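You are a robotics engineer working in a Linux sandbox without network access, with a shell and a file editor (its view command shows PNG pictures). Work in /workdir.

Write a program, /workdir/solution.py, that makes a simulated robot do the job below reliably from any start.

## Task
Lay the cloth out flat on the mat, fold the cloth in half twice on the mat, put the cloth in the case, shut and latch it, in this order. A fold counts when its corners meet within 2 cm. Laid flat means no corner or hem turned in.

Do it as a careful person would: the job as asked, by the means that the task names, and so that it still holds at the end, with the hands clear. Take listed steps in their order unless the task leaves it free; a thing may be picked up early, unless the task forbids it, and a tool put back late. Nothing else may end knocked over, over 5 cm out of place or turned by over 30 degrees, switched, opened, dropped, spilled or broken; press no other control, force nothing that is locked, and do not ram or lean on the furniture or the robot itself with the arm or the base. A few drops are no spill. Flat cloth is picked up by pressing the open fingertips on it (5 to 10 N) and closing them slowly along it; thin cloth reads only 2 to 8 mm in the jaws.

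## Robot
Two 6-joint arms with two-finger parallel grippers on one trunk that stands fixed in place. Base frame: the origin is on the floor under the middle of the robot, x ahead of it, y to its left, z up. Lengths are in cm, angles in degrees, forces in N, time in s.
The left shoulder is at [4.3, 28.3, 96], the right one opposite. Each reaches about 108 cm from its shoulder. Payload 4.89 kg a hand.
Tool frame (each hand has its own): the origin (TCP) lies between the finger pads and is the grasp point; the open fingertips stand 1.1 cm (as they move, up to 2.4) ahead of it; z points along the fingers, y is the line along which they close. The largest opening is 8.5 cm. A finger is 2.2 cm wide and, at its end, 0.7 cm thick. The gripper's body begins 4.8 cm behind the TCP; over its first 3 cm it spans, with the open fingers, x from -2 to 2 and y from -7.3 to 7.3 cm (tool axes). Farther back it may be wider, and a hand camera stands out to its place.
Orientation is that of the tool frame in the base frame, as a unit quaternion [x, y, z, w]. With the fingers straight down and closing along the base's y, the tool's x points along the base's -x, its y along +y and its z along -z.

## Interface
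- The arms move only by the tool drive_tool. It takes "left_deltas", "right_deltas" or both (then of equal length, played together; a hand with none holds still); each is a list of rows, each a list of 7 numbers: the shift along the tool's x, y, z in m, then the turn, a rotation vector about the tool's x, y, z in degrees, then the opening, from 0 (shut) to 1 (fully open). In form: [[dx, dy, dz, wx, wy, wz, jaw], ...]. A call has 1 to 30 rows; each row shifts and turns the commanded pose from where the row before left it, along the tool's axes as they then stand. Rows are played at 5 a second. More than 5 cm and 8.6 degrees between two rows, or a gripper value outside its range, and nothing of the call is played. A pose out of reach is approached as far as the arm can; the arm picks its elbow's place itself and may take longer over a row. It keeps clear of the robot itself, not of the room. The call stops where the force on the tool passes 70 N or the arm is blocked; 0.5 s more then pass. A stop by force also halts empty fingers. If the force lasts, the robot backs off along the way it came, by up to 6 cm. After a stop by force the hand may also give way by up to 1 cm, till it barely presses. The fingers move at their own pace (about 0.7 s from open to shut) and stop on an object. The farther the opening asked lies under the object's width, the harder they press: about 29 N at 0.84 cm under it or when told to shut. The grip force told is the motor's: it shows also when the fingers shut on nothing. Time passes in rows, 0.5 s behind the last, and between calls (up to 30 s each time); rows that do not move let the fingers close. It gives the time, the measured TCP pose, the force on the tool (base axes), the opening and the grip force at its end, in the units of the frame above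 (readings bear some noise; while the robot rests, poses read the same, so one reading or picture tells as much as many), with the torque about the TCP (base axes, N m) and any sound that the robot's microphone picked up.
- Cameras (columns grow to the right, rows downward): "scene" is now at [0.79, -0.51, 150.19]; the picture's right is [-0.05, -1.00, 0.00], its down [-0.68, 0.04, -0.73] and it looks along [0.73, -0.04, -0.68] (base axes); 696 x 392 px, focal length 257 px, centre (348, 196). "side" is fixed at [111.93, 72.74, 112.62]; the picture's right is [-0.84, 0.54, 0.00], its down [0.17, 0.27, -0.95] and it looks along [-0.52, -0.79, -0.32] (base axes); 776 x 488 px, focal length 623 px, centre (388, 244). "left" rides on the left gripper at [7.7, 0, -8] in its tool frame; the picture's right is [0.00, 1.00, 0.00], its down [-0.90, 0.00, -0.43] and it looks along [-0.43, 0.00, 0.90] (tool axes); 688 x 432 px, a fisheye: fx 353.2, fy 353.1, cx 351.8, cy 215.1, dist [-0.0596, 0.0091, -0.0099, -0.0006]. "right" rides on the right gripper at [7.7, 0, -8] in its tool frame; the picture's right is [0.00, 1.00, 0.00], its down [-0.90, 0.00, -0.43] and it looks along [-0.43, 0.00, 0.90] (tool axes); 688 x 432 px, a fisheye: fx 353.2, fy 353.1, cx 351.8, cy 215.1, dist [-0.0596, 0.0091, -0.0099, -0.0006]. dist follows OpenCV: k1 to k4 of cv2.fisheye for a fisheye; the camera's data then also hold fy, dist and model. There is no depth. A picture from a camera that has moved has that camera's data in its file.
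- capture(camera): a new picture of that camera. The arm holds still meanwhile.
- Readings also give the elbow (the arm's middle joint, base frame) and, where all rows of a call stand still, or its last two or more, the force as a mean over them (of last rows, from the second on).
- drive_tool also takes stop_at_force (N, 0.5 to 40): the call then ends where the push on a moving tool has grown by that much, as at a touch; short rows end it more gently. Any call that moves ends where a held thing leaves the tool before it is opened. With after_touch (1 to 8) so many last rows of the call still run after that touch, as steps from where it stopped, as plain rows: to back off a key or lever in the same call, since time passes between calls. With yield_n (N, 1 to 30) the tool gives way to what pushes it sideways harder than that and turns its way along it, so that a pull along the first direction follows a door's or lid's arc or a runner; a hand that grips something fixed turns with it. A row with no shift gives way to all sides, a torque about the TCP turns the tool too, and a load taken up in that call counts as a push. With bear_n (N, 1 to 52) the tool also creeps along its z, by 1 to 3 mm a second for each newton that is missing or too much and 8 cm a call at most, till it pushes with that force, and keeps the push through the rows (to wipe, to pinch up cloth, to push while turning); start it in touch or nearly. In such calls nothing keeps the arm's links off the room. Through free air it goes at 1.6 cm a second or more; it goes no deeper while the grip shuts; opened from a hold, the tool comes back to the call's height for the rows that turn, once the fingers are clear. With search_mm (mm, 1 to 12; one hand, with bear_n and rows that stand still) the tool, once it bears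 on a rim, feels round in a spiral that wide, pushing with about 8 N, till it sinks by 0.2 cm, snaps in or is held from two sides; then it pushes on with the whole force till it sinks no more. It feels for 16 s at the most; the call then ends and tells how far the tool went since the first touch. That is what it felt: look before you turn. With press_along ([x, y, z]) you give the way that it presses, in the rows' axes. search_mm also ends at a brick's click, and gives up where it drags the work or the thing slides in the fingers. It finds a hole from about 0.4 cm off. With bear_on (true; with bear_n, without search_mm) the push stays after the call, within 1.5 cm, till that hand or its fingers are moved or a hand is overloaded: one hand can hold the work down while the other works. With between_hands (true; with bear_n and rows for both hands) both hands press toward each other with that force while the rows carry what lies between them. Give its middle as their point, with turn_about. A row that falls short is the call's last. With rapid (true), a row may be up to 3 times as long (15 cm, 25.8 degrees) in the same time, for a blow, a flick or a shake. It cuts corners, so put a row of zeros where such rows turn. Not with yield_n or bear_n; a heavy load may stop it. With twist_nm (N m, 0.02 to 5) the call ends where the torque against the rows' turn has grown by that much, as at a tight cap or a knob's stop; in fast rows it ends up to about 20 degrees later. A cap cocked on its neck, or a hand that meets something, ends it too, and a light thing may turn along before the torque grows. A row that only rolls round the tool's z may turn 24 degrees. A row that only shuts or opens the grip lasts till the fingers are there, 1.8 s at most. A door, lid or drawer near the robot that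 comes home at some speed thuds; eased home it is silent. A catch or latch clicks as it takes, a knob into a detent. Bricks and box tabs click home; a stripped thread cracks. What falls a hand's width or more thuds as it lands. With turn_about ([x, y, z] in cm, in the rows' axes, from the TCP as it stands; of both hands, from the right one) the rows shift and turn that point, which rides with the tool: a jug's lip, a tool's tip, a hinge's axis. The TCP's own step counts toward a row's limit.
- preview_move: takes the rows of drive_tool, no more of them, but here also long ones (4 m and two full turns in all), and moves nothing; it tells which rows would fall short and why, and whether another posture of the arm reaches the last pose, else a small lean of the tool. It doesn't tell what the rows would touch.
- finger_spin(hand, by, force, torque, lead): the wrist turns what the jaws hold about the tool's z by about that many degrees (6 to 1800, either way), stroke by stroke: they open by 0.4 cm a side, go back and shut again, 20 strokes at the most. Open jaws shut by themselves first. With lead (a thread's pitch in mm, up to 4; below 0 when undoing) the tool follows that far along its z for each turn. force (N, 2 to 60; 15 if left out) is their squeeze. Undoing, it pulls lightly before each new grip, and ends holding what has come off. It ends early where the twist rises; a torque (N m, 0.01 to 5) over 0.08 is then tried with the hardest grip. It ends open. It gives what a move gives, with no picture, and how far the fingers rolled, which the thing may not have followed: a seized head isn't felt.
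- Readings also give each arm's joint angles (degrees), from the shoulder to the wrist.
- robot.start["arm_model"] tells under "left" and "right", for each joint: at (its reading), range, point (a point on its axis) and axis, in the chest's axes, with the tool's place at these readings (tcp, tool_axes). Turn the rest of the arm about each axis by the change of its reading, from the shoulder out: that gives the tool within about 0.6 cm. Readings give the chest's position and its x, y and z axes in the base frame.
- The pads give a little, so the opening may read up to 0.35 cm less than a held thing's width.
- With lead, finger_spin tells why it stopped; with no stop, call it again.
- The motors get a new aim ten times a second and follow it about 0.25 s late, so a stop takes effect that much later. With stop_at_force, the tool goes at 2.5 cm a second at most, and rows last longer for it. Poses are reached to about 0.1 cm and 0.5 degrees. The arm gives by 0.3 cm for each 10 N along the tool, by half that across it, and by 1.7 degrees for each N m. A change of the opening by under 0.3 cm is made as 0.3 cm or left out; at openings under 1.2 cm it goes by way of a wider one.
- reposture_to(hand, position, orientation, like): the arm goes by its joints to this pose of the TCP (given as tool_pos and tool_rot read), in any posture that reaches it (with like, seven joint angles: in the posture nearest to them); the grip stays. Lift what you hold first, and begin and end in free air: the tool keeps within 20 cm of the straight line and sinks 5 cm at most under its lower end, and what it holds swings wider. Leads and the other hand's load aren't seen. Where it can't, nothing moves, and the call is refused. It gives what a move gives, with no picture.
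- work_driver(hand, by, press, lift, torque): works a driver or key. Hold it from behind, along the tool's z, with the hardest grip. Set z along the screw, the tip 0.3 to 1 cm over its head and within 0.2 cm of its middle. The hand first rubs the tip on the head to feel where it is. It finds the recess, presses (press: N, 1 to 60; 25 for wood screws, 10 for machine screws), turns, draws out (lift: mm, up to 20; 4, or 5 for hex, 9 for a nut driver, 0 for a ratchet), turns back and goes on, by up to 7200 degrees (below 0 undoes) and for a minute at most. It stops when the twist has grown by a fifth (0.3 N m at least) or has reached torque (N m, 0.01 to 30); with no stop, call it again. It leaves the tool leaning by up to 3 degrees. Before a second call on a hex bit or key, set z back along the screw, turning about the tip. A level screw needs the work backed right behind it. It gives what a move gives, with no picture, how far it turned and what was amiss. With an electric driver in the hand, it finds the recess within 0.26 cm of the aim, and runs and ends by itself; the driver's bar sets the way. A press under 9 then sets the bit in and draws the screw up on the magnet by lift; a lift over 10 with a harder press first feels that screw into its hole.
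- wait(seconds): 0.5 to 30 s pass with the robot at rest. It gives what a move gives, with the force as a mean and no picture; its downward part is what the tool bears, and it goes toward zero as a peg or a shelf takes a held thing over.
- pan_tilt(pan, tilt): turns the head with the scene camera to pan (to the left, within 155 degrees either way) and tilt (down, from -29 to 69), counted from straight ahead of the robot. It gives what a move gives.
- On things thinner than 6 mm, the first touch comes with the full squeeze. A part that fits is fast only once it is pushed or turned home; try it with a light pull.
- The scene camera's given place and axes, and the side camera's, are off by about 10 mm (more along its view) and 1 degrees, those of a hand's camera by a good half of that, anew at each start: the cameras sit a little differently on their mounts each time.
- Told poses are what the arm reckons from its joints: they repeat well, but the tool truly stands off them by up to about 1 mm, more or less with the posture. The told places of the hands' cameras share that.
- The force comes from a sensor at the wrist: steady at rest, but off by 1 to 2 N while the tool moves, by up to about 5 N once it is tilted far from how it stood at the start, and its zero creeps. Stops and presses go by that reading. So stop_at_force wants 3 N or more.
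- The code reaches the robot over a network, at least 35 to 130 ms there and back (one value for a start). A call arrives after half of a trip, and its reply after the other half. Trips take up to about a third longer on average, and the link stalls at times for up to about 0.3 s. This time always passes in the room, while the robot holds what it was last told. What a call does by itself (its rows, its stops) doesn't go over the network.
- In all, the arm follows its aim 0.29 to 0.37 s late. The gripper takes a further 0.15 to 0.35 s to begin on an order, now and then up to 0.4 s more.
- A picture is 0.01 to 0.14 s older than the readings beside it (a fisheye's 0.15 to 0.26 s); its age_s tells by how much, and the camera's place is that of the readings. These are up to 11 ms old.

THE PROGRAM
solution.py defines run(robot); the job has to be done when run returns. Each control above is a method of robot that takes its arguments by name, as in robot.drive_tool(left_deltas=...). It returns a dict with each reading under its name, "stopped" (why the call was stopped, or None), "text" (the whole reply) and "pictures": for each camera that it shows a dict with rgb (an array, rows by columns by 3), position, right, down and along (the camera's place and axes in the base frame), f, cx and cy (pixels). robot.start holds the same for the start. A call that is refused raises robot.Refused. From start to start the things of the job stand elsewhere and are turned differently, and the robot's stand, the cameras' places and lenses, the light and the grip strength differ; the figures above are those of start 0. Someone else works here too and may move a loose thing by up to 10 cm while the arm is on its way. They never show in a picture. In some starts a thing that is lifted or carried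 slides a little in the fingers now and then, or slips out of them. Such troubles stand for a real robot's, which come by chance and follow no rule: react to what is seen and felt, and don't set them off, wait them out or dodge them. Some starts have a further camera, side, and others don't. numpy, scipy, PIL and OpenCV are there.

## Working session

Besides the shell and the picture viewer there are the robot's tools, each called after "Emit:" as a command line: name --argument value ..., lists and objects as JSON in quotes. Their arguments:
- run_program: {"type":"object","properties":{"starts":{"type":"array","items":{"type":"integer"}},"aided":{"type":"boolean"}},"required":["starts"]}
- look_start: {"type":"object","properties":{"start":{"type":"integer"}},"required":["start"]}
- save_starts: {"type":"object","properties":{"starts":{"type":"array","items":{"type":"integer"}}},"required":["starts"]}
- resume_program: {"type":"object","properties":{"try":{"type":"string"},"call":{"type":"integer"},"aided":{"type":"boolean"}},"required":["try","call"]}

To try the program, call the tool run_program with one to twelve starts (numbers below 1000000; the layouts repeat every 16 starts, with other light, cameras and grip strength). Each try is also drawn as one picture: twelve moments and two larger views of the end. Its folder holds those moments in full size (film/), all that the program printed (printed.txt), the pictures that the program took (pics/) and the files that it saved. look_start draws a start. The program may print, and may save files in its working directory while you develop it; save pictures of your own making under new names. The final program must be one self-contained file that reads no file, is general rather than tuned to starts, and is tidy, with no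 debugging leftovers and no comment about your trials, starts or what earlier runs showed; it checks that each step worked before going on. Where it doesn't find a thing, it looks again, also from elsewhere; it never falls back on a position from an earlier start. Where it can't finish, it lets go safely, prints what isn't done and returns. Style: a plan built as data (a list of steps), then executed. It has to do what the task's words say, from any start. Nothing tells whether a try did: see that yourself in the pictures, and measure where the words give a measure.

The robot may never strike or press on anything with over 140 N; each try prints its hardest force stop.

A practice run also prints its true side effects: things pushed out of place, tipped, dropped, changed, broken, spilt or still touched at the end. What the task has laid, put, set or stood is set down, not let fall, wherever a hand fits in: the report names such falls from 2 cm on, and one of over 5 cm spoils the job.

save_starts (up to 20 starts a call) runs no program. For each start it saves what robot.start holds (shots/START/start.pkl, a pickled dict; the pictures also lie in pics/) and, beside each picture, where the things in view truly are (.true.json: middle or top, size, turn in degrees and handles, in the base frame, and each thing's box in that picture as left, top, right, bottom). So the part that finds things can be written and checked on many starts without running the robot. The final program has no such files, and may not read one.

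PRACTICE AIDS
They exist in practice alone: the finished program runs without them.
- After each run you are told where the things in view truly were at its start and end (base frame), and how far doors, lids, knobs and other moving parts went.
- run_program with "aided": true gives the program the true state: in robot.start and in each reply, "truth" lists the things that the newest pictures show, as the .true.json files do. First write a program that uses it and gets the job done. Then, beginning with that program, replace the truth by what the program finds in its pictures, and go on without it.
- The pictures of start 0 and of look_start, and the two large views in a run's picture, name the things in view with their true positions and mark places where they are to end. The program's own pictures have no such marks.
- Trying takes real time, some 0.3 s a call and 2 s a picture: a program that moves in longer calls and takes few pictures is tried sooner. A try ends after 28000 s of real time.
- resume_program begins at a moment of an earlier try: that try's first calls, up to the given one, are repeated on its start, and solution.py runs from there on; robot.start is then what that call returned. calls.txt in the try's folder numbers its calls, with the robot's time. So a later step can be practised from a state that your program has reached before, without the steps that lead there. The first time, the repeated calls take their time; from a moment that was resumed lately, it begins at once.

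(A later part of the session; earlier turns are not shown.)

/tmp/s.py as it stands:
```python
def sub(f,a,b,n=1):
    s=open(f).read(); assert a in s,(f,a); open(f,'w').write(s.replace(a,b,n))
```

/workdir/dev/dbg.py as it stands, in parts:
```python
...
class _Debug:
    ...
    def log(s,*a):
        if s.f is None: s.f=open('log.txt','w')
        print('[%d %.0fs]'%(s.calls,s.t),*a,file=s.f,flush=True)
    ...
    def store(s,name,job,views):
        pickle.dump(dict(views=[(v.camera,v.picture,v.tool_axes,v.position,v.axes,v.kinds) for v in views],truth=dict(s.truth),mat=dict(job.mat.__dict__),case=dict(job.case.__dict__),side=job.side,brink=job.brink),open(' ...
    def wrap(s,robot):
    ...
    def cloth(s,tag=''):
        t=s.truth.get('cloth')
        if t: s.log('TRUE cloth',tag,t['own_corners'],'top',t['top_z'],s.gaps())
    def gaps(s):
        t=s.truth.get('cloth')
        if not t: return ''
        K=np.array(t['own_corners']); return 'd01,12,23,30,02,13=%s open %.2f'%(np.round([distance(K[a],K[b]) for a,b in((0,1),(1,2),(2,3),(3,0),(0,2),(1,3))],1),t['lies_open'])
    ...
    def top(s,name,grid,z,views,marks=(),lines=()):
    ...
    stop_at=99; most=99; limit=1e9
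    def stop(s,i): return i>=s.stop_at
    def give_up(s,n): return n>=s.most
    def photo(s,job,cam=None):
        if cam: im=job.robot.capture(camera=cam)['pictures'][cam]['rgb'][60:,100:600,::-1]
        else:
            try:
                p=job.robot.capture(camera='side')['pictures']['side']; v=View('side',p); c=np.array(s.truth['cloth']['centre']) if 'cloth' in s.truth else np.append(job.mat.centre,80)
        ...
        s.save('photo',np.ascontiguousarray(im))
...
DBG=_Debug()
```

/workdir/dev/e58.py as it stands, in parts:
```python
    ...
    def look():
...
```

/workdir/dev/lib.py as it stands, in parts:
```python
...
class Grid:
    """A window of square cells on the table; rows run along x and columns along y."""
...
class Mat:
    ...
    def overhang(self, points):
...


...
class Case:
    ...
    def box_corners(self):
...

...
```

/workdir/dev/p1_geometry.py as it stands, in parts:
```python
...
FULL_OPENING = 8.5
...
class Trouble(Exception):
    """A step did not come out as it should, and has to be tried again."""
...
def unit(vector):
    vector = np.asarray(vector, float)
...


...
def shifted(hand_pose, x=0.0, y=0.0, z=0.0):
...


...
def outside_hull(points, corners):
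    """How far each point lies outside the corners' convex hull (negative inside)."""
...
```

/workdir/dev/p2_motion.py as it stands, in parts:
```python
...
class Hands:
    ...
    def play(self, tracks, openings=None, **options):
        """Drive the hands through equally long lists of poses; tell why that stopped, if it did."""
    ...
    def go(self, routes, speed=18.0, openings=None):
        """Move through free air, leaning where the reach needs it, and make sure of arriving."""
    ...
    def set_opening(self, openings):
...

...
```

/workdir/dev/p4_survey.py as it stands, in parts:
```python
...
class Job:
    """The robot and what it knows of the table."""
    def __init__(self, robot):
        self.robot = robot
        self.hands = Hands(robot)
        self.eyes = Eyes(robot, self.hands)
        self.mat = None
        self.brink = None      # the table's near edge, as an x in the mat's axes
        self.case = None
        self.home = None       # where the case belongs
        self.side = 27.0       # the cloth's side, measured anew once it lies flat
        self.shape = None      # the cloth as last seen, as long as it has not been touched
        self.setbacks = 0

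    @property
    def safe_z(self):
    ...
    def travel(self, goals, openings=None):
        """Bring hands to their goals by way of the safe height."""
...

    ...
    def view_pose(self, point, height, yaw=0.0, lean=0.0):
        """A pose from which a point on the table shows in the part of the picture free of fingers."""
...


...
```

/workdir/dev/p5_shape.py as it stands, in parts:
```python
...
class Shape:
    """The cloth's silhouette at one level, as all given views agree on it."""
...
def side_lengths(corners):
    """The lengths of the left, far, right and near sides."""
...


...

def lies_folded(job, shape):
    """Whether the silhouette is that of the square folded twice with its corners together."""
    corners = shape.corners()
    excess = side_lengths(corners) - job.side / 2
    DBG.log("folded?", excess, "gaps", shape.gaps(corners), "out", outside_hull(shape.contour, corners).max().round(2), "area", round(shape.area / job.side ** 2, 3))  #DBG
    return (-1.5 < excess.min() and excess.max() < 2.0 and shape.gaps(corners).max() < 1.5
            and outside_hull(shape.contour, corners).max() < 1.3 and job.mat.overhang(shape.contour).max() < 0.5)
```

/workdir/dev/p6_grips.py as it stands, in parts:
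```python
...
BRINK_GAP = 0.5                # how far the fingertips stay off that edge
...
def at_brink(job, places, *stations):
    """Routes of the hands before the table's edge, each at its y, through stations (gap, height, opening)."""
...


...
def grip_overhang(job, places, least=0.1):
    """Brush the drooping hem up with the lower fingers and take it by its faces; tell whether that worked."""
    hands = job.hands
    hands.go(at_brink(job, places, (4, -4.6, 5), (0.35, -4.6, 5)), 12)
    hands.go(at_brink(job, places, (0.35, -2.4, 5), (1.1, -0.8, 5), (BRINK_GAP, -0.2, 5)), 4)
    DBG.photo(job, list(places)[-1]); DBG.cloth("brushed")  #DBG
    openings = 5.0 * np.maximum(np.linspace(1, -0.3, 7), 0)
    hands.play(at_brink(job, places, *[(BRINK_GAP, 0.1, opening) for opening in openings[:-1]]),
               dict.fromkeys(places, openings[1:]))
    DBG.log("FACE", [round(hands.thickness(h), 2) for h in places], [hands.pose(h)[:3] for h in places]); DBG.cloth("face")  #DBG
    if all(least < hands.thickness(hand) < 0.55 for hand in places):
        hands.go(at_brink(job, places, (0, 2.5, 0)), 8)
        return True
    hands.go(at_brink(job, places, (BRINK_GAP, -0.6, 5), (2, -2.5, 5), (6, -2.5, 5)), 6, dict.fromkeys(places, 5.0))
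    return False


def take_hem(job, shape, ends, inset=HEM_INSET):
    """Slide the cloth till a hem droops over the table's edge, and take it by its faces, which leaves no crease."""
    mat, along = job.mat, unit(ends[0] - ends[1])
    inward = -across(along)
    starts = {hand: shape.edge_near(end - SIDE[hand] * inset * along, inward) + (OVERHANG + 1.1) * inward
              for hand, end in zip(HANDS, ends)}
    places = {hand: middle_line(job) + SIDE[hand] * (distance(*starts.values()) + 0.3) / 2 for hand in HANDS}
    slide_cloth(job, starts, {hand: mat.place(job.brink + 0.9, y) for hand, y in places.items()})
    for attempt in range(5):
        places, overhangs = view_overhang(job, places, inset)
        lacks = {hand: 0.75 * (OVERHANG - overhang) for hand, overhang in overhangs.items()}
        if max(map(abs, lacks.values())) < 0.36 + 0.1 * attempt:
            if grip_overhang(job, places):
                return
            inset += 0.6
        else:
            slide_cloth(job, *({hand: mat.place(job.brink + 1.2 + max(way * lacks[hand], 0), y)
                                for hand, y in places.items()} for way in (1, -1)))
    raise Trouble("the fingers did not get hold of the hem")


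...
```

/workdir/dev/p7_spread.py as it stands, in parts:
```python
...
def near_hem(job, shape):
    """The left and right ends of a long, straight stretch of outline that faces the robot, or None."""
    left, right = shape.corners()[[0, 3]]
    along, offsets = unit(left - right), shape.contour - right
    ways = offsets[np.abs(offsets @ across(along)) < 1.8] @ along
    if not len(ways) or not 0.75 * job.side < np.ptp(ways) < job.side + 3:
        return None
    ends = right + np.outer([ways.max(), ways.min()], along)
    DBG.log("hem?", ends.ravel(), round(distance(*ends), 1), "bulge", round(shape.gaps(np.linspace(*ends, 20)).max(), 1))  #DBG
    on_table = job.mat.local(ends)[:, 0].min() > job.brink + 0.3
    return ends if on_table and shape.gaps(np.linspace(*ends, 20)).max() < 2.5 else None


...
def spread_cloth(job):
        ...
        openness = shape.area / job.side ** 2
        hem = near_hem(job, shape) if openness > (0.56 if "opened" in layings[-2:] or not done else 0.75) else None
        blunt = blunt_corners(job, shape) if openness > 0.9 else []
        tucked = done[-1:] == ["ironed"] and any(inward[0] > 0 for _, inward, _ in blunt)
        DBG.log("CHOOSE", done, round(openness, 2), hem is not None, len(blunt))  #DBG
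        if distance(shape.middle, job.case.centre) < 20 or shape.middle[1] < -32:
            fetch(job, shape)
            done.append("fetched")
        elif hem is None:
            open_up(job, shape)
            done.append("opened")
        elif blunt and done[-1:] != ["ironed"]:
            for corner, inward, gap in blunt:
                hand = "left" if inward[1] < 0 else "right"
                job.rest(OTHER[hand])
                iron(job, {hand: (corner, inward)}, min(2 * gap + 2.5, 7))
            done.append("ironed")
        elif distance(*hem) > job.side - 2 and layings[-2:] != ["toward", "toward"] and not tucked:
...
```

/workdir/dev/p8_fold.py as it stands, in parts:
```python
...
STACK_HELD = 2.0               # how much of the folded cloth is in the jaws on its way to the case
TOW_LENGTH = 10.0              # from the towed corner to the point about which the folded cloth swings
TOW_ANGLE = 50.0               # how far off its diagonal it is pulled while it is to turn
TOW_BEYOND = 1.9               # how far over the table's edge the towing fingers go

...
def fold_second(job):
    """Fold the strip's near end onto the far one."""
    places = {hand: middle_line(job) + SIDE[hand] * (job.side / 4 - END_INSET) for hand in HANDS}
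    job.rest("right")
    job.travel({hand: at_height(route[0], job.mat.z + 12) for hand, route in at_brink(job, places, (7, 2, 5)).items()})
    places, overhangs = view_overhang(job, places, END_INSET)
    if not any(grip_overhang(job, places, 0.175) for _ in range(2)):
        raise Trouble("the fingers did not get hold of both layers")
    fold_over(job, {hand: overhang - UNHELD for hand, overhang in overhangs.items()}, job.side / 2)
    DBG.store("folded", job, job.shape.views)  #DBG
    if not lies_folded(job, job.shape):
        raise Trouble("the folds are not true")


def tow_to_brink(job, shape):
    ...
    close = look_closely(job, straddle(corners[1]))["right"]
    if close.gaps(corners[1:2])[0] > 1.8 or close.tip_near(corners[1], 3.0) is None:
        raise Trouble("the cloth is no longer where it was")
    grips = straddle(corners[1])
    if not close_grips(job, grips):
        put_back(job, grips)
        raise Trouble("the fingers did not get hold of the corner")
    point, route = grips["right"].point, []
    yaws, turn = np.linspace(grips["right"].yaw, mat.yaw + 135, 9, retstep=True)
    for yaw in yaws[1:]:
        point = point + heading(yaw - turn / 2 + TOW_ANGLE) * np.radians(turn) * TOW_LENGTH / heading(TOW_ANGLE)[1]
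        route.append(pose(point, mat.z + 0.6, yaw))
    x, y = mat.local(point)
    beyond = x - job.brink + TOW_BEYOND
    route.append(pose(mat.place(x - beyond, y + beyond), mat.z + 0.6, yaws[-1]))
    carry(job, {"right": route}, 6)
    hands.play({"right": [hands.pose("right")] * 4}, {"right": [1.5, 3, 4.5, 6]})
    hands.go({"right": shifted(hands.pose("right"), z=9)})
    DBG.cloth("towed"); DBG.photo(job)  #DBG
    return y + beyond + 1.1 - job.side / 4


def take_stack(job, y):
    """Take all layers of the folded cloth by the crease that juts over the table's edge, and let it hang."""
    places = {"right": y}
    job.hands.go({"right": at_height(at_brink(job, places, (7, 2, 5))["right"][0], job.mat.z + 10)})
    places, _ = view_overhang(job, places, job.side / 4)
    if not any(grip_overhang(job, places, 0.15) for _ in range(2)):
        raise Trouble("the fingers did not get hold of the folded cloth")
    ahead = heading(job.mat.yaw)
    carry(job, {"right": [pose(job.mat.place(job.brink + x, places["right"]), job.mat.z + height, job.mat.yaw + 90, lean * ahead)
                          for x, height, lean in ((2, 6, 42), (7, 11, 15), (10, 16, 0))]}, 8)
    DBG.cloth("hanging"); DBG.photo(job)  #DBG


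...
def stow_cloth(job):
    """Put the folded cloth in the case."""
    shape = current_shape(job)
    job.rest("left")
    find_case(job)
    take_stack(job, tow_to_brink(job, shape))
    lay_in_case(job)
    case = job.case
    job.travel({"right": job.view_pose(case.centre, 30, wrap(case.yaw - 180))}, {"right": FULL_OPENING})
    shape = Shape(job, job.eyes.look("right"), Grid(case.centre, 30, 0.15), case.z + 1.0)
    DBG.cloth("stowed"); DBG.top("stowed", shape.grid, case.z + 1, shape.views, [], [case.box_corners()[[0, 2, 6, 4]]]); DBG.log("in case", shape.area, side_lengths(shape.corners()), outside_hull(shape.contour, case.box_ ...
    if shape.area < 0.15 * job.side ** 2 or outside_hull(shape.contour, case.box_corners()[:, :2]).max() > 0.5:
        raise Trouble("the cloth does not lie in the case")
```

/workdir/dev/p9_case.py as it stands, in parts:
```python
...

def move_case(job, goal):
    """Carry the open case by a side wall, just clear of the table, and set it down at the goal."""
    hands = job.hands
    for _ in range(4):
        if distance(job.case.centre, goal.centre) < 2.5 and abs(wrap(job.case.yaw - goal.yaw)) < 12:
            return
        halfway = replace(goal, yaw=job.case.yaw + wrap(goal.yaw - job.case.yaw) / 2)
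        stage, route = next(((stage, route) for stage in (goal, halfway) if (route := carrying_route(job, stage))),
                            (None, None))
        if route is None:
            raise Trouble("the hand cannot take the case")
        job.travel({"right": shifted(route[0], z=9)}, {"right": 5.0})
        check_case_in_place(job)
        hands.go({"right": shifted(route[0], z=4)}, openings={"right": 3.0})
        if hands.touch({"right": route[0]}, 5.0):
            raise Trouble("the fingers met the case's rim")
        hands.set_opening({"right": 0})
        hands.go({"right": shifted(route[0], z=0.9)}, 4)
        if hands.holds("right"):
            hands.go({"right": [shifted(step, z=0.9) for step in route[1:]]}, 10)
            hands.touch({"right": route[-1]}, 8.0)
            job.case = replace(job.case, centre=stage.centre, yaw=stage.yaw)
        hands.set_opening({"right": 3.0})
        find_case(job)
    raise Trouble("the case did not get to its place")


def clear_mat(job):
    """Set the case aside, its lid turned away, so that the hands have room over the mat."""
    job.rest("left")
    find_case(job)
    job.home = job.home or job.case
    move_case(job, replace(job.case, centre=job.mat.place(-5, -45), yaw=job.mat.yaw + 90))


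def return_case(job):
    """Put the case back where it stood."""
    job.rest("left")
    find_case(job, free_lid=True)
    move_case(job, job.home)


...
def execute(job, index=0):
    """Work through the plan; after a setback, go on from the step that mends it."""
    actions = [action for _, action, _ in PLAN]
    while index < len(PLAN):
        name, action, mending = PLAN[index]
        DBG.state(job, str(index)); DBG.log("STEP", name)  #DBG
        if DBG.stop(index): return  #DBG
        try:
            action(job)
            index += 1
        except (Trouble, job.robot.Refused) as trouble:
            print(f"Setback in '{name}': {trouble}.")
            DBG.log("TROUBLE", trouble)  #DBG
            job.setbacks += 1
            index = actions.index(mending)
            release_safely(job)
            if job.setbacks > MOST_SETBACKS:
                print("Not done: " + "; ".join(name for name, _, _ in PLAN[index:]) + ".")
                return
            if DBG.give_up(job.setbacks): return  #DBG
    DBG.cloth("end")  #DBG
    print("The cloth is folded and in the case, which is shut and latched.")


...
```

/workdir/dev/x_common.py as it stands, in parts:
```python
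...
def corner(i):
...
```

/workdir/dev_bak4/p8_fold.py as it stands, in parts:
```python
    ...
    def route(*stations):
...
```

```bash
cd /workdir; grep -h "lid sounds\|click\|in case\|latch reach" runs/096*/log.txt | cut -c1-200 | grep -v drive; grep -h "heard" runs/096*/log.txt | cut -c1-330 | sed 's/l \[.*| r/r/'
```

```text
[271 520s] in case 195.795 [14.59 13.96 13.85 13.18] -1.463328276030694
[305 578s] lid sounds True
[314 590s] latch reach 12.41 75.0
[319 604s] click True
[329 619s] latch reach 9.96 0.1
[339 692s] in case 220.32 [15.39 14.48 16.17 13.58] -0.4521556673739866
[373 757s] lid sounds True
[382 769s] latch reach 12.58 75.0
[387 783s] click True
[397 797s] latch reach 10.23 0.1
[309 640s] in case 190.305 [14.3  13.5  13.73 13.22] -0.8819287110193201
[343 705s] lid sounds True
[352 717s] latch reach 12.71 75.0
[357 731s] click True
[367 746s] latch reach 10.32 -0.0
[301 581s] in case 187.6275 [13.6  13.98 13.74 13.01] -1.1354780994716123
[335 642s] lid sounds True
[344 655s] latch reach 12.25 75.0
[349 670s] click True
[359 684s] latch reach 9.94 0.1
[405 830s] in case 190.8225 [14.67 14.05 12.92 13.3 ] -1.0225771027038775
[439 893s] lid sounds True
[448 906s] latch reach 12.57 75.0
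[453 921s] click True
[463 935s] latch reach 10.14 -0.0
[466 945s] in case 186.1875 [13.74 13.39 13.76 13.17] -1.2678798198936505
[398 786s] in case 195.9075 [13.82 14.73 13.78 13.45] -1.0647939300586273
[434 858s] lid sounds True
[443 871s] latch reach 12.39 75.0
[448 886s] click True
[458 900s] latch reach 9.96 0.1
[411 828s] in case 206.2125 [15.78 14.24 14.18 13.36] -0.9187129704597652
[445 889s] lid sounds True
[454 900s] latch reach 12.04 75.0
[459 915s] click True
[469 930s] latch reach 9.78 0.1
[305 578s]   drive  r [ 77.6 -30.5  81.8  -8.9  -7.3 -47.6] w2.85 F[-3.2  2.5 -1.2]  ['heard: thud']
[319 604s]   drive  r [ 85.4 -30.7  78.8  82.3  -0.3  -0.4] w0.00 F[-0.8  0.6 -0.9]  ['heard: click']
[373 757s]   drive  r [ 71.  -39.1  81.9   8.   -7.   47.3] w2.84 F[-2.6  0.8 -2. ]  ['heard: thud']
[387 783s]   drive  r [ 79.1 -38.8  78.9 -81.8   0.    0. ] w0.00 F[-1.1 -0.3 -0.4]  ['heard: click']
[343 705s]   drive  r [ 65.9 -52.9  81.8  -3.8   3.2  48.1] w2.85 F[ 1.9 -0.9  2.6]  ['heard: thud']
[357 731s]   drive  r [ 74.  -54.3  78.8  86.3  -0.2  -0.1] w0.00 F[-2.4 -4.7  0.2]  ['heard: click']
[335 642s]   drive  r [ 87.8 -49.   81.9  -1.9   5.   47.8] w2.81 F[ 0.1  0.  -1.3]  ['heard: thud']
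[349 670s]   drive  r [ 92.6 -38.8  78.8  -6.1  -0.1  -0.1] w0.00 F[-0.2  0.  -0.8]  ['heard: click']
[439 893s]   drive  r [ 69.2 -32.8  81.9  56.2  40.2 -26.6] w2.84 F[ 1.  -0.1  0.5]  ['heard: thud']
[453 921s]   drive  r [ 72.7 -25.8  78.9 -32.7  -0.3   0.2] w0.00 F[-2.   1.3 -0.9]  ['heard: click']
[434 858s]   drive  r [ 86.1 -41.4  81.8 -23.   21.8  42.9] w2.81 F[-0.2 -2.2 -1.2]  ['heard: thud']
[448 886s]   drive  r [ 94.3 -33.9  78.8 -28.3   3.6  -2.2] w0.00 F[-1.5 -1.   0.9]  ['heard: click']
[445 889s]   drive  r [ 81.  -16.2  81.8  -2.9  -0.2 -48.2] w2.76 F[ 0.1 -0.1  1.2]  ['heard: thud']
[459 915s]   drive  r [ 89.  -21.9  78.7  45.6  -0.2   0.1] w0.00 F[ 0.  -0.7  0.5]  ['heard: click']
```

```bash
cd /workdir/dev; cat > /tmp/ed4.py <<'EOF'
exec(open('/tmp/s.py').read())
s=open('p6_grips.py').read()
a=s.index('    hands.go(at_brink(job, places, (4, -4.6, 5)'); b=s.index('    hands.play(at_brink(job, places, *[(BRINK_GAP')
s=s[:a]+'''    wide = dict.fromkeys(places, 6.8)
    hands.go(at_brink(job, places, (4, -4.0, 6.8), (0.35, -4.0, 6.8)), 12, wide)
    hands.go(at_brink(job, places, (0.35, -2.4, 6.8), (1.1, -0.8, 6.8), (BRINK_GAP, -0.2, 6.8)), 4)
    DBG.photo(job, list(places)[-1]); DBG.cloth("brushed")  #DBG
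    openings = 6.8 * np.maximum(np.linspace(1, -0.25, 9), 0)
'''+s[b:]
open('p6_grips.py','w').write(s)
sub('p6_grips.py','(BRINK_GAP, -0.6, 5), (2, -2.5, 5), (6, -2.5, 5)), 6, dict.fromkeys(places, 5.0))','(BRINK_GAP, -0.6, 6.8), (2, -2.5, 6.8), (6, -2.5, 6.8)), 6, wide)')
sub('p8_fold.py','TOW_LENGTH = 10.0','TOW_LENGTH = 11.0')
sub('p8_fold.py','TOW_BEYOND = 1.9','TOW_BEYOND = 1.6')
sub('p8_fold.py','mat.yaw + 135, 9, retstep','mat.yaw + 140, 9, retstep')
sub('p8_fold.py','mat.z + 0.6, yaws[-1]))','mat.z + 0.6, mat.yaw + 136))')
sub('p8_fold.py','grip_overhang(job, places, 0.15)','grip_overhang(job, places)')
s=open('p5_shape.py').read()
a=s.index('def lies_folded')
s=s[:a]+'''def corner_spread(job, shape, index):
    """How far apart the folded cloth's four corners are, which lie at the given corner of its silhouette.

    Layers that have shifted lengthen the sides that meet there, and blunt that corner.
    """
    corners = shape.corners()
    excess = side_lengths(corners) - job.side / 2
    DBG.log("folded?", excess, "gaps", shape.gaps(corners), "out", outside_hull(shape.contour, corners).max().round(2), "area", round(shape.area / job.side ** 2, 3))  #DBG
    if np.abs(excess).max() > 2.5 or outside_hull(shape.contour, corners).max() > 1.3:
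        return np.inf
    spread = 0.5 + 0.5 * (excess[index] + excess[index - 1]) + 1.3 * shape.gaps(corners)[index]
    DBG.log("SPREAD", round(spread, 2), DBG.gaps())  #DBG
    return spread


'''
open('p5_shape.py','w').write(s)
sub('p8_fold.py','''    if not lies_folded(job, job.shape):
        raise Trouble("the folds are not true")''','''    if corner_spread(job, job.shape, 3) > 1.6 or job.mat.overhang(job.shape.contour).max() > 0:
        raise Trouble("the corners do not meet on the mat")''')
s=open('p8_fold.py').read()
a=s.index('    case = job.case\n    job.travel({"right": job.view_pose(case.centre, 30')
s=s[:a]+'''    case, views = job.case, []
    for turn in (180, 90):
        job.travel({"right": job.view_pose(case.centre, 30, wrap(case.yaw - turn))}, {"right": FULL_OPENING})
        views += job.eyes.look("right")
    shape = Shape(job, views, Grid(case.centre, 30, 0.12), case.z + 0.6)
    DBG.cloth("stowed"); DBG.store("stowed", job, views); DBG.top("stowed", shape.grid, case.z + .6, shape.views, [], [case.box_corners()[[0, 2, 6, 4]]])  #DBG
    if shape.area < 0.15 * job.side ** 2 or outside_hull(shape.contour, case.box_corners()[:, :2]).max() > 0.5:
        raise Trouble("the cloth does not lie in the case")
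    if corner_spread(job, shape, 1) > 2.5:
        raise Trouble("the cloth has come unfolded in the case")
'''
open('p8_fold.py','w').write(s)
sub('p7_spread.py','''    along, offsets = unit(left - right), shape.contour - right
''','''    along, offsets = unit(left - right) * np.sign(left[1] - right[1]), shape.contour - right
''')
sub('p7_spread.py','        elif hem is None:\n','        elif hem is None or (job.retries > 1 and not done):\n')
sub('p4_survey.py','        self.setbacks = 0\n','        self.setbacks = 0\n        self.retries = 0       # setbacks since a step last succeeded\n')
sub('p9_case.py','            index += 1\n','            index, job.retries = index + 1, 0\n            index = DBG.next(index)  #DBG\n')
sub('p9_case.py','            job.setbacks += 1\n','            job.setbacks += 1\n            job.retries += 1\n')
sub('dbg.py','    def stop(s,i)','    loop=False\n    def next(s,i): return 3 if s.loop and i==7 else i\n    def stop(s,i)')
sub('p9_case.py','''    job.home = job.home or job.case
    move_case''','''    move_case''')
sub('p9_case.py','''        hands.set_opening({"right": 0})
        hands.go({"right": shifted(route[0], z=0.9)}, 4)''','''        job.home = job.home or job.case
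        hands.set_opening({"right": 0})
        hands.go({"right": shifted(route[0], z=0.9)}, 4)''')
sub('p9_case.py','    move_case(job, job.home)','    move_case(job, job.home or job.case)')
EOF
python3 /tmp/ed4.py; cat > e54.py <<'EOF'
def run(robot):
    DBG.limit=1100; DBG.loop=True
    try: execute(Job(DBG.wrap(robot)))
    except TimeUp: print('time up')
EOF
python3 build.py e54.py; python3 lint.py | grep -v " in top"; sed -n '/^def grip_overhang/,/^def take_hem/p' p6_grips.py; rm -f /tmp/lock*
```

```text
unused local w in __getattr__
unused local K in gaps
unused local self in busy
unused local first in play
unused local moments in trace
unused local y in find_brink
unused local self in box_corners
unused local self in lid_surface
unused local points in case_misfit
unused local z in rise
unused local near in survey_brink
unused local lids in find_case
unused local within in tip_near
unused local size in box
unused local box in quad
unused local self in gaps
unused local turn in look_at_cloth
unused local size in look_closely
unused local views in look_closely
unused local sunk in close_grips
unused local sway in close_grips
unused local mat in slide_cloth
unused local height in stances
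unused local line in stances
unused local job in at_brink
unused local stations in at_brink
unused local span in at_brink
unused local y in at_brink
unused local shape in take_hem
unused local inward in take_hem
unused local way in genexpr
unused local way in slip_off
unused local job in abreast
unused local stations in abreast
unused local span in abreast
unused local pull in pull_taut
unused local square in blunt_corners
unused local job in halves
unused local view_shape in halves
unused local point in halves
unused local length in halves
unused local span in by_crease
unused local x in by_crease
unused local y in by_crease
unused local height in by_crease
unused local line in by_crease
unused local ahead in take_stack
unused local wall in carrying_route
unused local front in carrying_route
unused local flip in carrying_route
unused globals {'pick', 'FINGER'}
long lines 
def grip_overhang(job, places, least=0.1):
    """Brush the drooping hem up with the lower fingers and take it by its faces; tell whether that worked."""
    hands = job.hands
    wide = dict.fromkeys(places, 6.8)
    hands.go(at_brink(job, places, (4, -4.0, 6.8), (0.35, -4.0, 6.8)), 12, wide)
    hands.go(at_brink(job, places, (0.35, -2.4, 6.8), (1.1, -0.8, 6.8), (BRINK_GAP, -0.2, 6.8)), 4)
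    DBG.photo(job, list(places)[-1]); DBG.cloth("brushed")  #DBG
    openings = 6.8 * np.maximum(np.linspace(1, -0.25, 9), 0)
    hands.play(at_brink(job, places, *[(BRINK_GAP, 0.1, opening) for opening in openings[:-1]]),
               dict.fromkeys(places, openings[1:]))
    DBG.log("FACE", [round(hands.thickness(h), 2) for h in places], [hands.pose(h)[:3] for h in places]); DBG.cloth("face")  #DBG
    if all(least < hands.thickness(hand) < 0.55 for hand in places):
        hands.go(at_brink(job, places, (0, 2.5, 0)), 8)
        return True
    hands.go(at_brink(job, places, (BRINK_GAP, -0.6, 6.8), (2, -2.5, 6.8), (6, -2.5, 6.8)), 6, wide)
    return False


def take_hem(job, shape, ends, inset=HEM_INSET):
```

Emit:
run_program --starts '[65,66,67,68,69,70,71,73,74,76,78,79]' --aided true

```text
start 65: the program ran to its end; ended at 1101 s after 512 calls; force stops 1, the hardest at 70 N; side effects: lc cloth is still touched; picture: runs/097_start65/film.png
truly, at the start (base frame, cm): cloth middle [73.9, 31.2, 75.7], its own corners [[82.5, 33.7, 74.1], [77.1, 25.7, 74.1], [64.4, 30.8, 74.1], [77.0, 33.0, 77.4]], 25% lying open; mat top [81.0, 0.0, 74.2], turned -90.0 degrees; case top [75.8, -33.0, 74.4], turned 7.0 degrees; case lid middle [74.2, -19.9, 88.7], turned to 112.0 degrees (shut 0.0, open 112.0); case middle [75.9, -33.4, 76.9], turned 7.0 degrees; case latch middle [77.2, -44.2, 78.4], turned to 75.0 degrees (shut 0.0, open 75.0)
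truly, at the end (base frame, cm): cloth middle [74.1, 26.6, 75.3], its own corners [[74.5, 25.6, 74.2], [83.5, 19.3, 74.8], [66.9, 15.2, 75.1], [70.1, 29.3, 75.5]], 27% lying open; mat top [81.0, 0.0, 74.2], turned -90.0 degrees; case top [76.6, -44.7, 74.4], turned -180.0 degrees; case lid middle [76.7, -57.9, 88.7], turned to 112.0 degrees (shut 0.0, open 112.0); case latch middle [76.5, -33.4, 78.4], turned to 75.0 degrees (shut 0.0, open 75.0); case middle [76.6, -44.3, 76.9], turned -180.0 degrees
truly, parts that move: case lid turns from 0 (shut) to 112 (open) degrees: 112 at the start, 112 to 112 on the way, 112 at the end; case latch turns from 0 (shut) to 75 (open) degrees: 75 at the start, 75 to 75 on the way, 75 at the end
Setback in 'lay the cloth out flat': a hand did not get through (fell short).
Setback in 'lay the cloth out flat': the cloth slipped out of the fingers.
Setback in 'put the cloth in the case': the cloth has come unfolded in the case.
time up

start 66: the program ran to its end; ended at 1104 s after 517 calls; force stops 0; side effects: lc cloth is still touched; picture: runs/097_start66/film.png
truly, at the start (base frame, cm): cloth middle [73.5, 21.9, 75.6], its own corners [[80.3, 26.1, 74.1], [75.7, 18.3, 74.1], [64.1, 17.6, 74.1], [77.9, 20.1, 75.5]], 25% lying open; mat top [81.0, -10.0, 74.2], turned -90.0 degrees; case lid middle [72.5, -26.1, 88.9], turned to 112.0 degrees (shut 0.0, open 112.0); case middle [85.2, -30.9, 77.1], turned 68.0 degrees; case latch middle [95.3, -34.9, 78.5], turned to 75.0 degrees (shut 0.0, open 75.0)
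truly, at the end (base frame, cm): cloth middle [81.2, -54.8, 81.2], its own corners [[86.0, -47.8, 80.1], [86.0, -47.6, 79.9], [86.6, -48.3, 79.9], [84.6, -49.7, 80.1]], 20% lying open; mat top [81.0, -10.0, 74.2], turned -90.0 degrees; case top [75.8, -55.0, 74.4], turned 180.0 degrees; case middle [75.8, -54.5, 76.9], turned 180.0 degrees; case lid middle [75.7, -68.2, 88.7], turned to 112.0 degrees (shut 0.0, open 112.0); case latch middle [75.9, -43.6, 78.4], turned to 75.0 degrees (shut 0.0, open 75.0)
truly, parts that move: case lid turns from 0 (shut) to 112 (open) degrees: 112 at the start, 112 to 112 on the way, 112 at the end; case latch turns from 0 (shut) to 75 (open) degrees: 75 at the start, 75 to 75 on the way, 75 at the end
Setback in 'fold the cloth again': the corners do not meet on the mat.
time up

start 67: the program ran to its end; ended at 1106 s after 506 calls; force stops 0; side effects: lc cloth is still touched; picture: runs/097_start67/film.png
truly, at the start (base frame, cm): cloth middle [74.4, 31.6, 76.1], its own corners [[80.6, 36.8, 74.7], [79.5, 27.3, 74.1], [65.2, 19.8, 74.1], [75.7, 40.2, 74.1]], 32% lying open; mat top [81.0, 0.0, 74.2], turned -90.0 degrees; case top [85.6, -29.1, 74.5], turned 127.0 degrees; case lid middle [74.8, -37.1, 88.6], turned to 112.0 degrees (shut 0.0, open 112.0)
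truly, at the end (base frame, cm): cloth middle [76.2, 23.2, 75.7], its own corners [[73.9, 27.9, 75.8], [73.2, 16.4, 75.4], [80.4, 9.4, 76.3], [67.8, 23.9, 74.1]], 30% lying open; mat top [81.0, 0.0, 74.2], turned -90.0 degrees; case top [76.4, -43.8, 74.4], turned 180.0 degrees; case lid middle [76.3, -57.0, 88.7], turned to 112.0 degrees (shut 0.0, open 112.0); case middle [76.4, -43.3, 76.9], turned 180.0 degrees; case latch middle [76.4, -32.5, 78.4], turned to 75.0 degrees (shut 0.0, open 75.0)
truly, parts that move: case lid turns from 0 (shut) to 112 (open) degrees: 112 at the start, 112 to 112 on the way, 112 at the end; case latch turns from 0 (shut) to 75 (open) degrees: 75 at the start, 75 to 75 on the way, 75 at the end
Setback in 'fold the cloth again': the corners do not meet on the mat.
Setback in 'lay the cloth out flat': the fingers did not get hold of the cloth.
time up

start 68: the program ran to its end; ended at 1104 s after 539 calls; force stops 0; side effects: lc cloth is still touched; picture: runs/097_start68/film.png
truly, at the start (base frame, cm): cloth middle [83.0, 31.4, 76.2], its own corners [[91.4, 34.3, 74.1], [85.6, 25.7, 74.1], [73.8, 33.6, 74.1], [87.7, 32.7, 74.2]], 25% lying open; mat top [81.0, 0.0, 74.2], turned -90.0 degrees; case top [87.0, -20.8, 74.6], turned 162.0 degrees; case lid middle [82.9, -33.5, 88.6], turned to 112.0 degrees (shut 0.0, open 112.0); case middle [87.1, -20.4, 77.1], turned 162.0 degrees
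truly, at the end (base frame, cm): cloth middle [79.5, 0.4, 82.2], its own corners [[81.7, 14.0, 77.1], [78.6, 13.6, 75.9], [78.8, -13.6, 75.8], [80.2, -12.5, 75.8]], 11% lying open; mat top [81.0, 0.0, 74.2], turned -90.0 degrees; case latch middle [76.0, -33.5, 78.4], turned to 75.0 degrees (shut 0.0, open 75.0); case middle [76.1, -44.3, 76.9], turned -180.0 degrees
truly, parts that move: case lid turns from 0 (shut) to 112 (open) degrees: 112 at the start, 112 to 112 on the way, 112 at the end; case latch turns from 0 (shut) to 75 (open) degrees: 75 at the start, 75 to 75 on the way, 75 at the end
Setback in 'put the cloth in the case': the cloth has come unfolded in the case.
time up

start 69: the program ran to its end; ended at 1105 s after 556 calls; force stops 0; side effects: lc cloth is still touched; picture: runs/097_start69/film.png
truly, at the start (base frame, cm): cloth middle [83.2, 34.0, 75.6], its own corners [[90.8, 39.0, 74.1], [88.7, 31.2, 74.1], [74.1, 25.0, 74.1], [86.0, 38.8, 79.0]], 30% lying open; mat top [86.0, 0.0, 74.2], turned -90.0 degrees; case top [76.9, -27.3, 74.5], turned 7.0 degrees; case lid middle [75.2, -14.4, 88.9], turned to 112.0 degrees (shut 0.0, open 112.0); case middle [77.0, -27.8, 77.0], turned 7.0 degrees; case latch middle [78.4, -38.6, 78.4], turned to 75.0 degrees (shut 0.0, open 75.0)
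truly, at the end (base frame, cm): cloth middle [88.0, 2.2, 74.7], its own corners [[87.5, -13.6, 74.3], [81.3, 11.9, 74.4], [83.0, 17.9, 76.0], [78.9, -7.6, 75.3]], 51% lying open; mat top [86.0, 0.0, 74.2], turned -90.0 degrees; case top [81.2, -45.0, 74.4], turned -180.0 degrees; case lid middle [81.2, -58.2, 88.7], turned to 112.0 degrees (shut 0.0, open 112.0)
truly, parts that move: case lid turns from 0 (shut) to 112 (open) degrees: 112 at the start, 112 to 112 on the way, 112 at the end; case latch turns from 0 (shut) to 75 (open) degrees: 75 at the start, 75 to 75 on the way, 75 at the end
Setback in 'fold the cloth once': the fingers did not take the cloth by its very middle.
Setback in 'fold the cloth once': the fingers did not take the cloth by its very middle.
Setback in 'fold the cloth once': the fingers did not take the cloth by its very middle.
Setback in 'fold the cloth again': the corners do not meet on the mat.
time up

start 70: the program ran to its end; ended at 1107 s after 528 calls; force stops 0; side effects: lc cloth is still touched; picture: runs/097_start70/film.png
truly, at the start (base frame, cm): cloth middle [70.9, 32.8, 75.3], its own corners [[79.5, 38.9, 74.1], [77.7, 30.1, 74.1], [61.1, 26.6, 74.1], [67.7, 40.5, 74.1]], 36% lying open; mat top [81.0, 0.0, 74.2], turned -90.0 degrees; case top [71.0, -45.6, 74.4], turned -7.0 degrees; case lid middle [72.7, -32.5, 88.7], turned to 112.0 degrees (shut 0.0, open 112.0); case middle [70.9, -46.0, 76.9], turned -7.0 degrees; case latch middle [69.5, -56.8, 78.4], turned to 75.0 degrees (shut 0.0, open 75.0)
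truly, at the end (base frame, cm): cloth middle [81.4, -1.5, 75.6], its own corners [[69.5, -3.5, 74.3], [88.2, 0.0, 74.3], [81.5, 4.9, 74.3], [76.2, -2.2, 76.5]], 30% lying open; mat top [81.0, 0.0, 74.2], turned -90.0 degrees; case top [76.4, -44.9, 74.4], turned -179.0 degrees; case lid middle [76.6, -58.1, 88.7], turned to 112.0 degrees (shut 0.0, open 112.0); case latch middle [76.3, -33.5, 78.4], turned to 75.0 degrees (shut 0.0, open 75.0); case middle [76.4, -44.4, 76.9], turned -179.0 degrees
truly, parts that move: case lid turns from 0 (shut) to 112 (open) degrees: 112 at the start, 112 to 112 on the way, 112 at the end; case latch turns from 0 (shut) to 75 (open) degrees: 75 at the start, 75 to 75 on the way, 75 at the end
Setback in 'fold the cloth again': the corners do not meet on the mat.
Setback in 'fold the cloth once': a hand did not get through (stopped in row 9 (right hand): the held thing left the tool; the commanded pose is now the measured one).
time up

start 71: the program ran to its end; ended at 1102 s after 492 calls; force stops 0; side effects: none; picture: runs/097_start71/film.png
truly, at the start (base frame, cm): cloth middle [82.1, 11.6, 75.6], its own corners [[91.9, 13.5, 74.1], [85.8, 6.4, 74.1], [71.3, 10.8, 74.1], [83.2, 19.0, 76.7]], 27% lying open; mat top [81.0, -20.0, 74.2], turned -90.0 degrees; case top [74.4, -42.7, 74.5], turned -4.0 degrees; case lid middle [75.3, -29.7, 89.0], turned to 112.0 degrees (shut 0.0, open 112.0); case middle [74.4, -43.2, 77.0], turned -4.0 degrees; case latch middle [73.7, -54.0, 78.4], turned to 75.0 degrees (shut 0.0, open 75.0)
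truly, at the end (base frame, cm): cloth middle [68.7, -8.3, 74.2], its own corners [[56.0, 5.1, 72.6], [74.4, -1.9, 74.2], [74.5, -21.6, 74.5], [56.4, -20.5, 74.2]], 78% lying open; mat top [81.0, -20.0, 74.2], turned -90.0 degrees; case top [76.1, -64.9, 74.4], turned 180.0 degrees; case latch middle [76.1, -53.6, 78.4], turned to 75.0 degrees (shut 0.0, open 75.0)
truly, parts that move: case lid turns from 0 (shut) to 112 (open) degrees: 112 at the start, 112 to 112 on the way, 112 at the end; case latch turns from 0 (shut) to 75 (open) degrees: 75 at the start, 75 to 75 on the way, 75 at the end
Setback in 'lay the cloth out flat': a hand did not get through (fell short).
Setback in 'lay the cloth out flat': a hand did not get through (fell short).
While letting go: a hand did not get through (fell short).
While letting go: a hand did not get through (fell short).
While letting go: a hand did not get through (fell short).
Setback in 'lay the cloth out flat': a hand did not get through (stopped in row 17 (right hand): the held thing left the tool; the commanded pose is now the measured one).
time up

start 73: the program ran to its end; ended at 1101 s after 504 calls; force stops 0; side effects: lc cloth is still touched; picture: runs/097_start73/film.png
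truly, at the start (base frame, cm): cloth middle [74.1, 30.3, 75.8], its own corners [[79.9, 36.4, 74.1], [78.1, 28.0, 74.1], [64.4, 23.9, 74.1], [77.8, 30.4, 77.0]], 24% lying open; mat top [81.0, 0.0, 74.2], turned -90.0 degrees; case top [87.2, -32.0, 74.4], turned 165.0 degrees; case lid middle [83.7, -44.7, 88.7], turned to 112.0 degrees (shut 0.0, open 112.0); case middle [87.3, -31.6, 76.9], turned 165.0 degrees; case latch middle [90.2, -21.1, 78.4], turned to 75.0 degrees (shut 0.0, open 75.0)
truly, at the end (base frame, cm): cloth middle [79.8, -0.4, 74.3], its own corners [[93.5, -14.5, 74.8], [93.6, 12.5, 74.3], [65.8, 13.3, 74.3], [66.0, -13.4, 74.6]], 98% lying open; mat top [81.0, 0.0, 74.2], turned -90.0 degrees; case latch middle [76.1, -33.8, 78.4], turned to 75.0 degrees (shut 0.0, open 75.0); case middle [76.1, -44.6, 76.9], turned -180.0 degrees
truly, parts that move: case lid turns from 0 (shut) to 112 (open) degrees: 112 at the start, 112 to 112 on the way, 112 at the end; case latch turns from 0 (shut) to 75 (open) degrees: 75 at the start, 75 to 75 on the way, 75 at the end
Setback in 'fold the cloth again': the corners do not meet on the mat.
time up

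start 74: the program ran to its end; ended at 1105 s after 518 calls; force stops 0; side effects: lc cloth is still touched; picture: runs/097_start74/film.png
truly, at the start (base frame, cm): cloth middle [83.7, 31.1, 75.6], its own corners [[92.5, 33.9, 74.1], [86.7, 26.6, 74.1], [75.5, 31.5, 74.1], [88.8, 34.6, 78.2]], 25% lying open; mat top [86.0, -5.0, 74.2], turned -90.0 degrees; case top [84.8, -29.1, 74.5], turned -41.0 degrees; case latch middle [77.4, -37.7, 78.4], turned to 75.0 degrees (shut 0.0, open 75.0); case lid middle [93.4, -19.3, 88.9], turned to 112.0 degrees (shut 0.0, open 112.0)
truly, at the end (base frame, cm): cloth middle [68.4, 15.4, 74.5], its own corners [[73.9, 8.1, 74.6], [74.4, 9.4, 74.4], [74.7, 9.1, 74.3], [74.3, 8.4, 74.6]], 25% lying open; mat top [86.0, -5.0, 74.2], turned -90.0 degrees; case top [81.4, -49.8, 74.4], turned -179.0 degrees
truly, parts that move: case latch turns from 0 (shut) to 75 (open) degrees: 75 at the start, 75 to 75 on the way, 75 at the end; case lid turns from 0 (shut) to 112 (open) degrees: 112 at the start, 112 to 112 on the way, 112 at the end
Setback in 'fold the cloth again': the corners do not meet on the mat.
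Setback in 'lay the cloth out flat': a hand did not get through (stopped in row 15 (right hand): the held thing left the tool; the commanded pose is now the measured one).
time up

start 76: the program ran to its end; ended at 1105 s after 548 calls; force stops 0; side effects: lc cloth is still touched; picture: runs/097_start76/film.png
truly, at the start (base frame, cm): cloth middle [78.6, 44.6, 75.5], its own corners [[86.8, 51.6, 74.1], [85.9, 42.9, 74.1], [70.4, 36.5, 74.1], [73.7, 42.1, 76.8]], 34% lying open; mat top [81.0, 10.0, 74.2], turned -90.0 degrees; case top [74.2, -32.3, 74.4], turned 1.0 degrees; case lid middle [74.1, -19.1, 88.7], turned to 112.0 degrees (shut 0.0, open 112.0); case middle [74.2, -32.7, 76.9], turned 1.0 degrees; case latch middle [74.3, -43.6, 78.4], turned to 75.0 degrees (shut 0.0, open 75.0)
truly, at the end (base frame, cm): cloth middle [75.9, 8.9, 74.5], its own corners [[70.0, 23.0, 74.3], [69.7, 22.7, 74.4], [69.5, -4.9, 74.4], [71.3, -2.8, 74.3]], 48% lying open; mat top [81.0, 10.0, 74.2], turned -90.0 degrees; case latch middle [76.1, -23.5, 78.4], turned to 75.0 degrees (shut 0.0, open 75.0); case middle [76.1, -34.4, 76.9], turned 180.0 degrees
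truly, parts that move: case lid turns from 0 (shut) to 112 (open) degrees: 112 at the start, 112 to 112 on the way, 112 at the end; case latch turns from 0 (shut) to 75 (open) degrees: 75 at the start, 75 to 75 on the way, 75 at the end
Setback in 'fold the cloth once': the fingers did not take the cloth by its very middle.
Setback in 'fold the cloth once': the fingers did not take the cloth by its very middle.
time up

start 78: the program ran to its end; ended at 1100 s after 552 calls; force stops 0; side effects: lc cloth is still touched; picture: runs/097_start78/film.png
truly, at the start (base frame, cm): cloth middle [72.5, 32.8, 75.9], its own corners [[80.3, 36.0, 74.1], [75.8, 27.7, 74.1], [62.0, 31.1, 74.1], [76.9, 37.2, 74.2]], 25% lying open; mat top [81.0, 0.0, 74.2], turned -90.0 degrees; case top [82.7, -41.7, 74.4], turned -64.0 degrees; case latch middle [72.5, -46.6, 78.4], turned to 75.0 degrees (shut 0.0, open 75.0); case lid middle [94.6, -36.0, 88.7], turned to 112.0 degrees (shut 0.0, open 112.0); case middle [82.3, -41.9, 76.9], turned -64.0 degrees
truly, at the end (base frame, cm): cloth middle [73.7, -5.3, 74.7], its own corners [[67.8, -12.1, 74.3], [68.2, -12.4, 74.3], [69.0, -11.2, 74.7], [68.0, -11.9, 76.6]], 27% lying open; mat top [81.0, 0.0, 74.2], turned -90.0 degrees; case top [76.2, -44.6, 74.4], turned -180.0 degrees; case latch middle [76.2, -33.2, 78.4], turned to 75.0 degrees (shut 0.0, open 75.0); case middle [76.2, -44.1, 76.9], turned -180.0 degrees
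truly, parts that move: case latch turns from 0 (shut) to 75 (open) degrees: 75 at the start, 75 to 75 on the way, 75 at the end; case lid turns from 0 (shut) to 112 (open) degrees: 112 at the start, 112 to 112 on the way, 112 at the end
Setback in 'put the cloth in the case': the cloth does not lie in the case.
time up

start 79: the program ran to its end; ended at 1102 s after 527 calls; force stops 0; side effects: none; picture: runs/097_start79/film.png
truly, at the start (base frame, cm): cloth middle [77.6, 24.7, 75.8], its own corners [[86.8, 28.7, 75.1], [82.0, 20.3, 74.1], [68.1, 23.5, 74.1], [77.4, 31.8, 77.8]], 26% lying open; mat top [81.0, -10.0, 74.2], turned -90.0 degrees; case top [80.7, -30.2, 74.6], turned 136.0 degrees; case lid middle [71.5, -39.8, 88.7], turned to 112.0 degrees (shut 0.0, open 112.0); case middle [81.0, -29.9, 77.1], turned 136.0 degrees; case latch middle [88.6, -22.2, 78.6], turned to 75.0 degrees (shut 0.0, open 75.0)
truly, at the end (base frame, cm): cloth middle [69.4, -1.4, 74.1], its own corners [[83.1, 11.5, 75.0], [58.2, 11.6, 72.8], [56.2, -14.1, 71.3], [81.0, -14.6, 76.7]], 96% lying open; mat top [81.0, -10.0, 74.2], turned -90.0 degrees; case top [76.2, -55.0, 74.4], turned -180.0 degrees
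truly, parts that move: case lid turns from 0 (shut) to 112 (open) degrees: 112 at the start, 112 to 112 on the way, 112 at the end; case latch turns from 0 (shut) to 75 (open) degrees: 75 at the start, 75 to 75 on the way, 75 at the end
Setback in 'lay the cloth out flat': the fingers did not get hold of the hem.
time up
```

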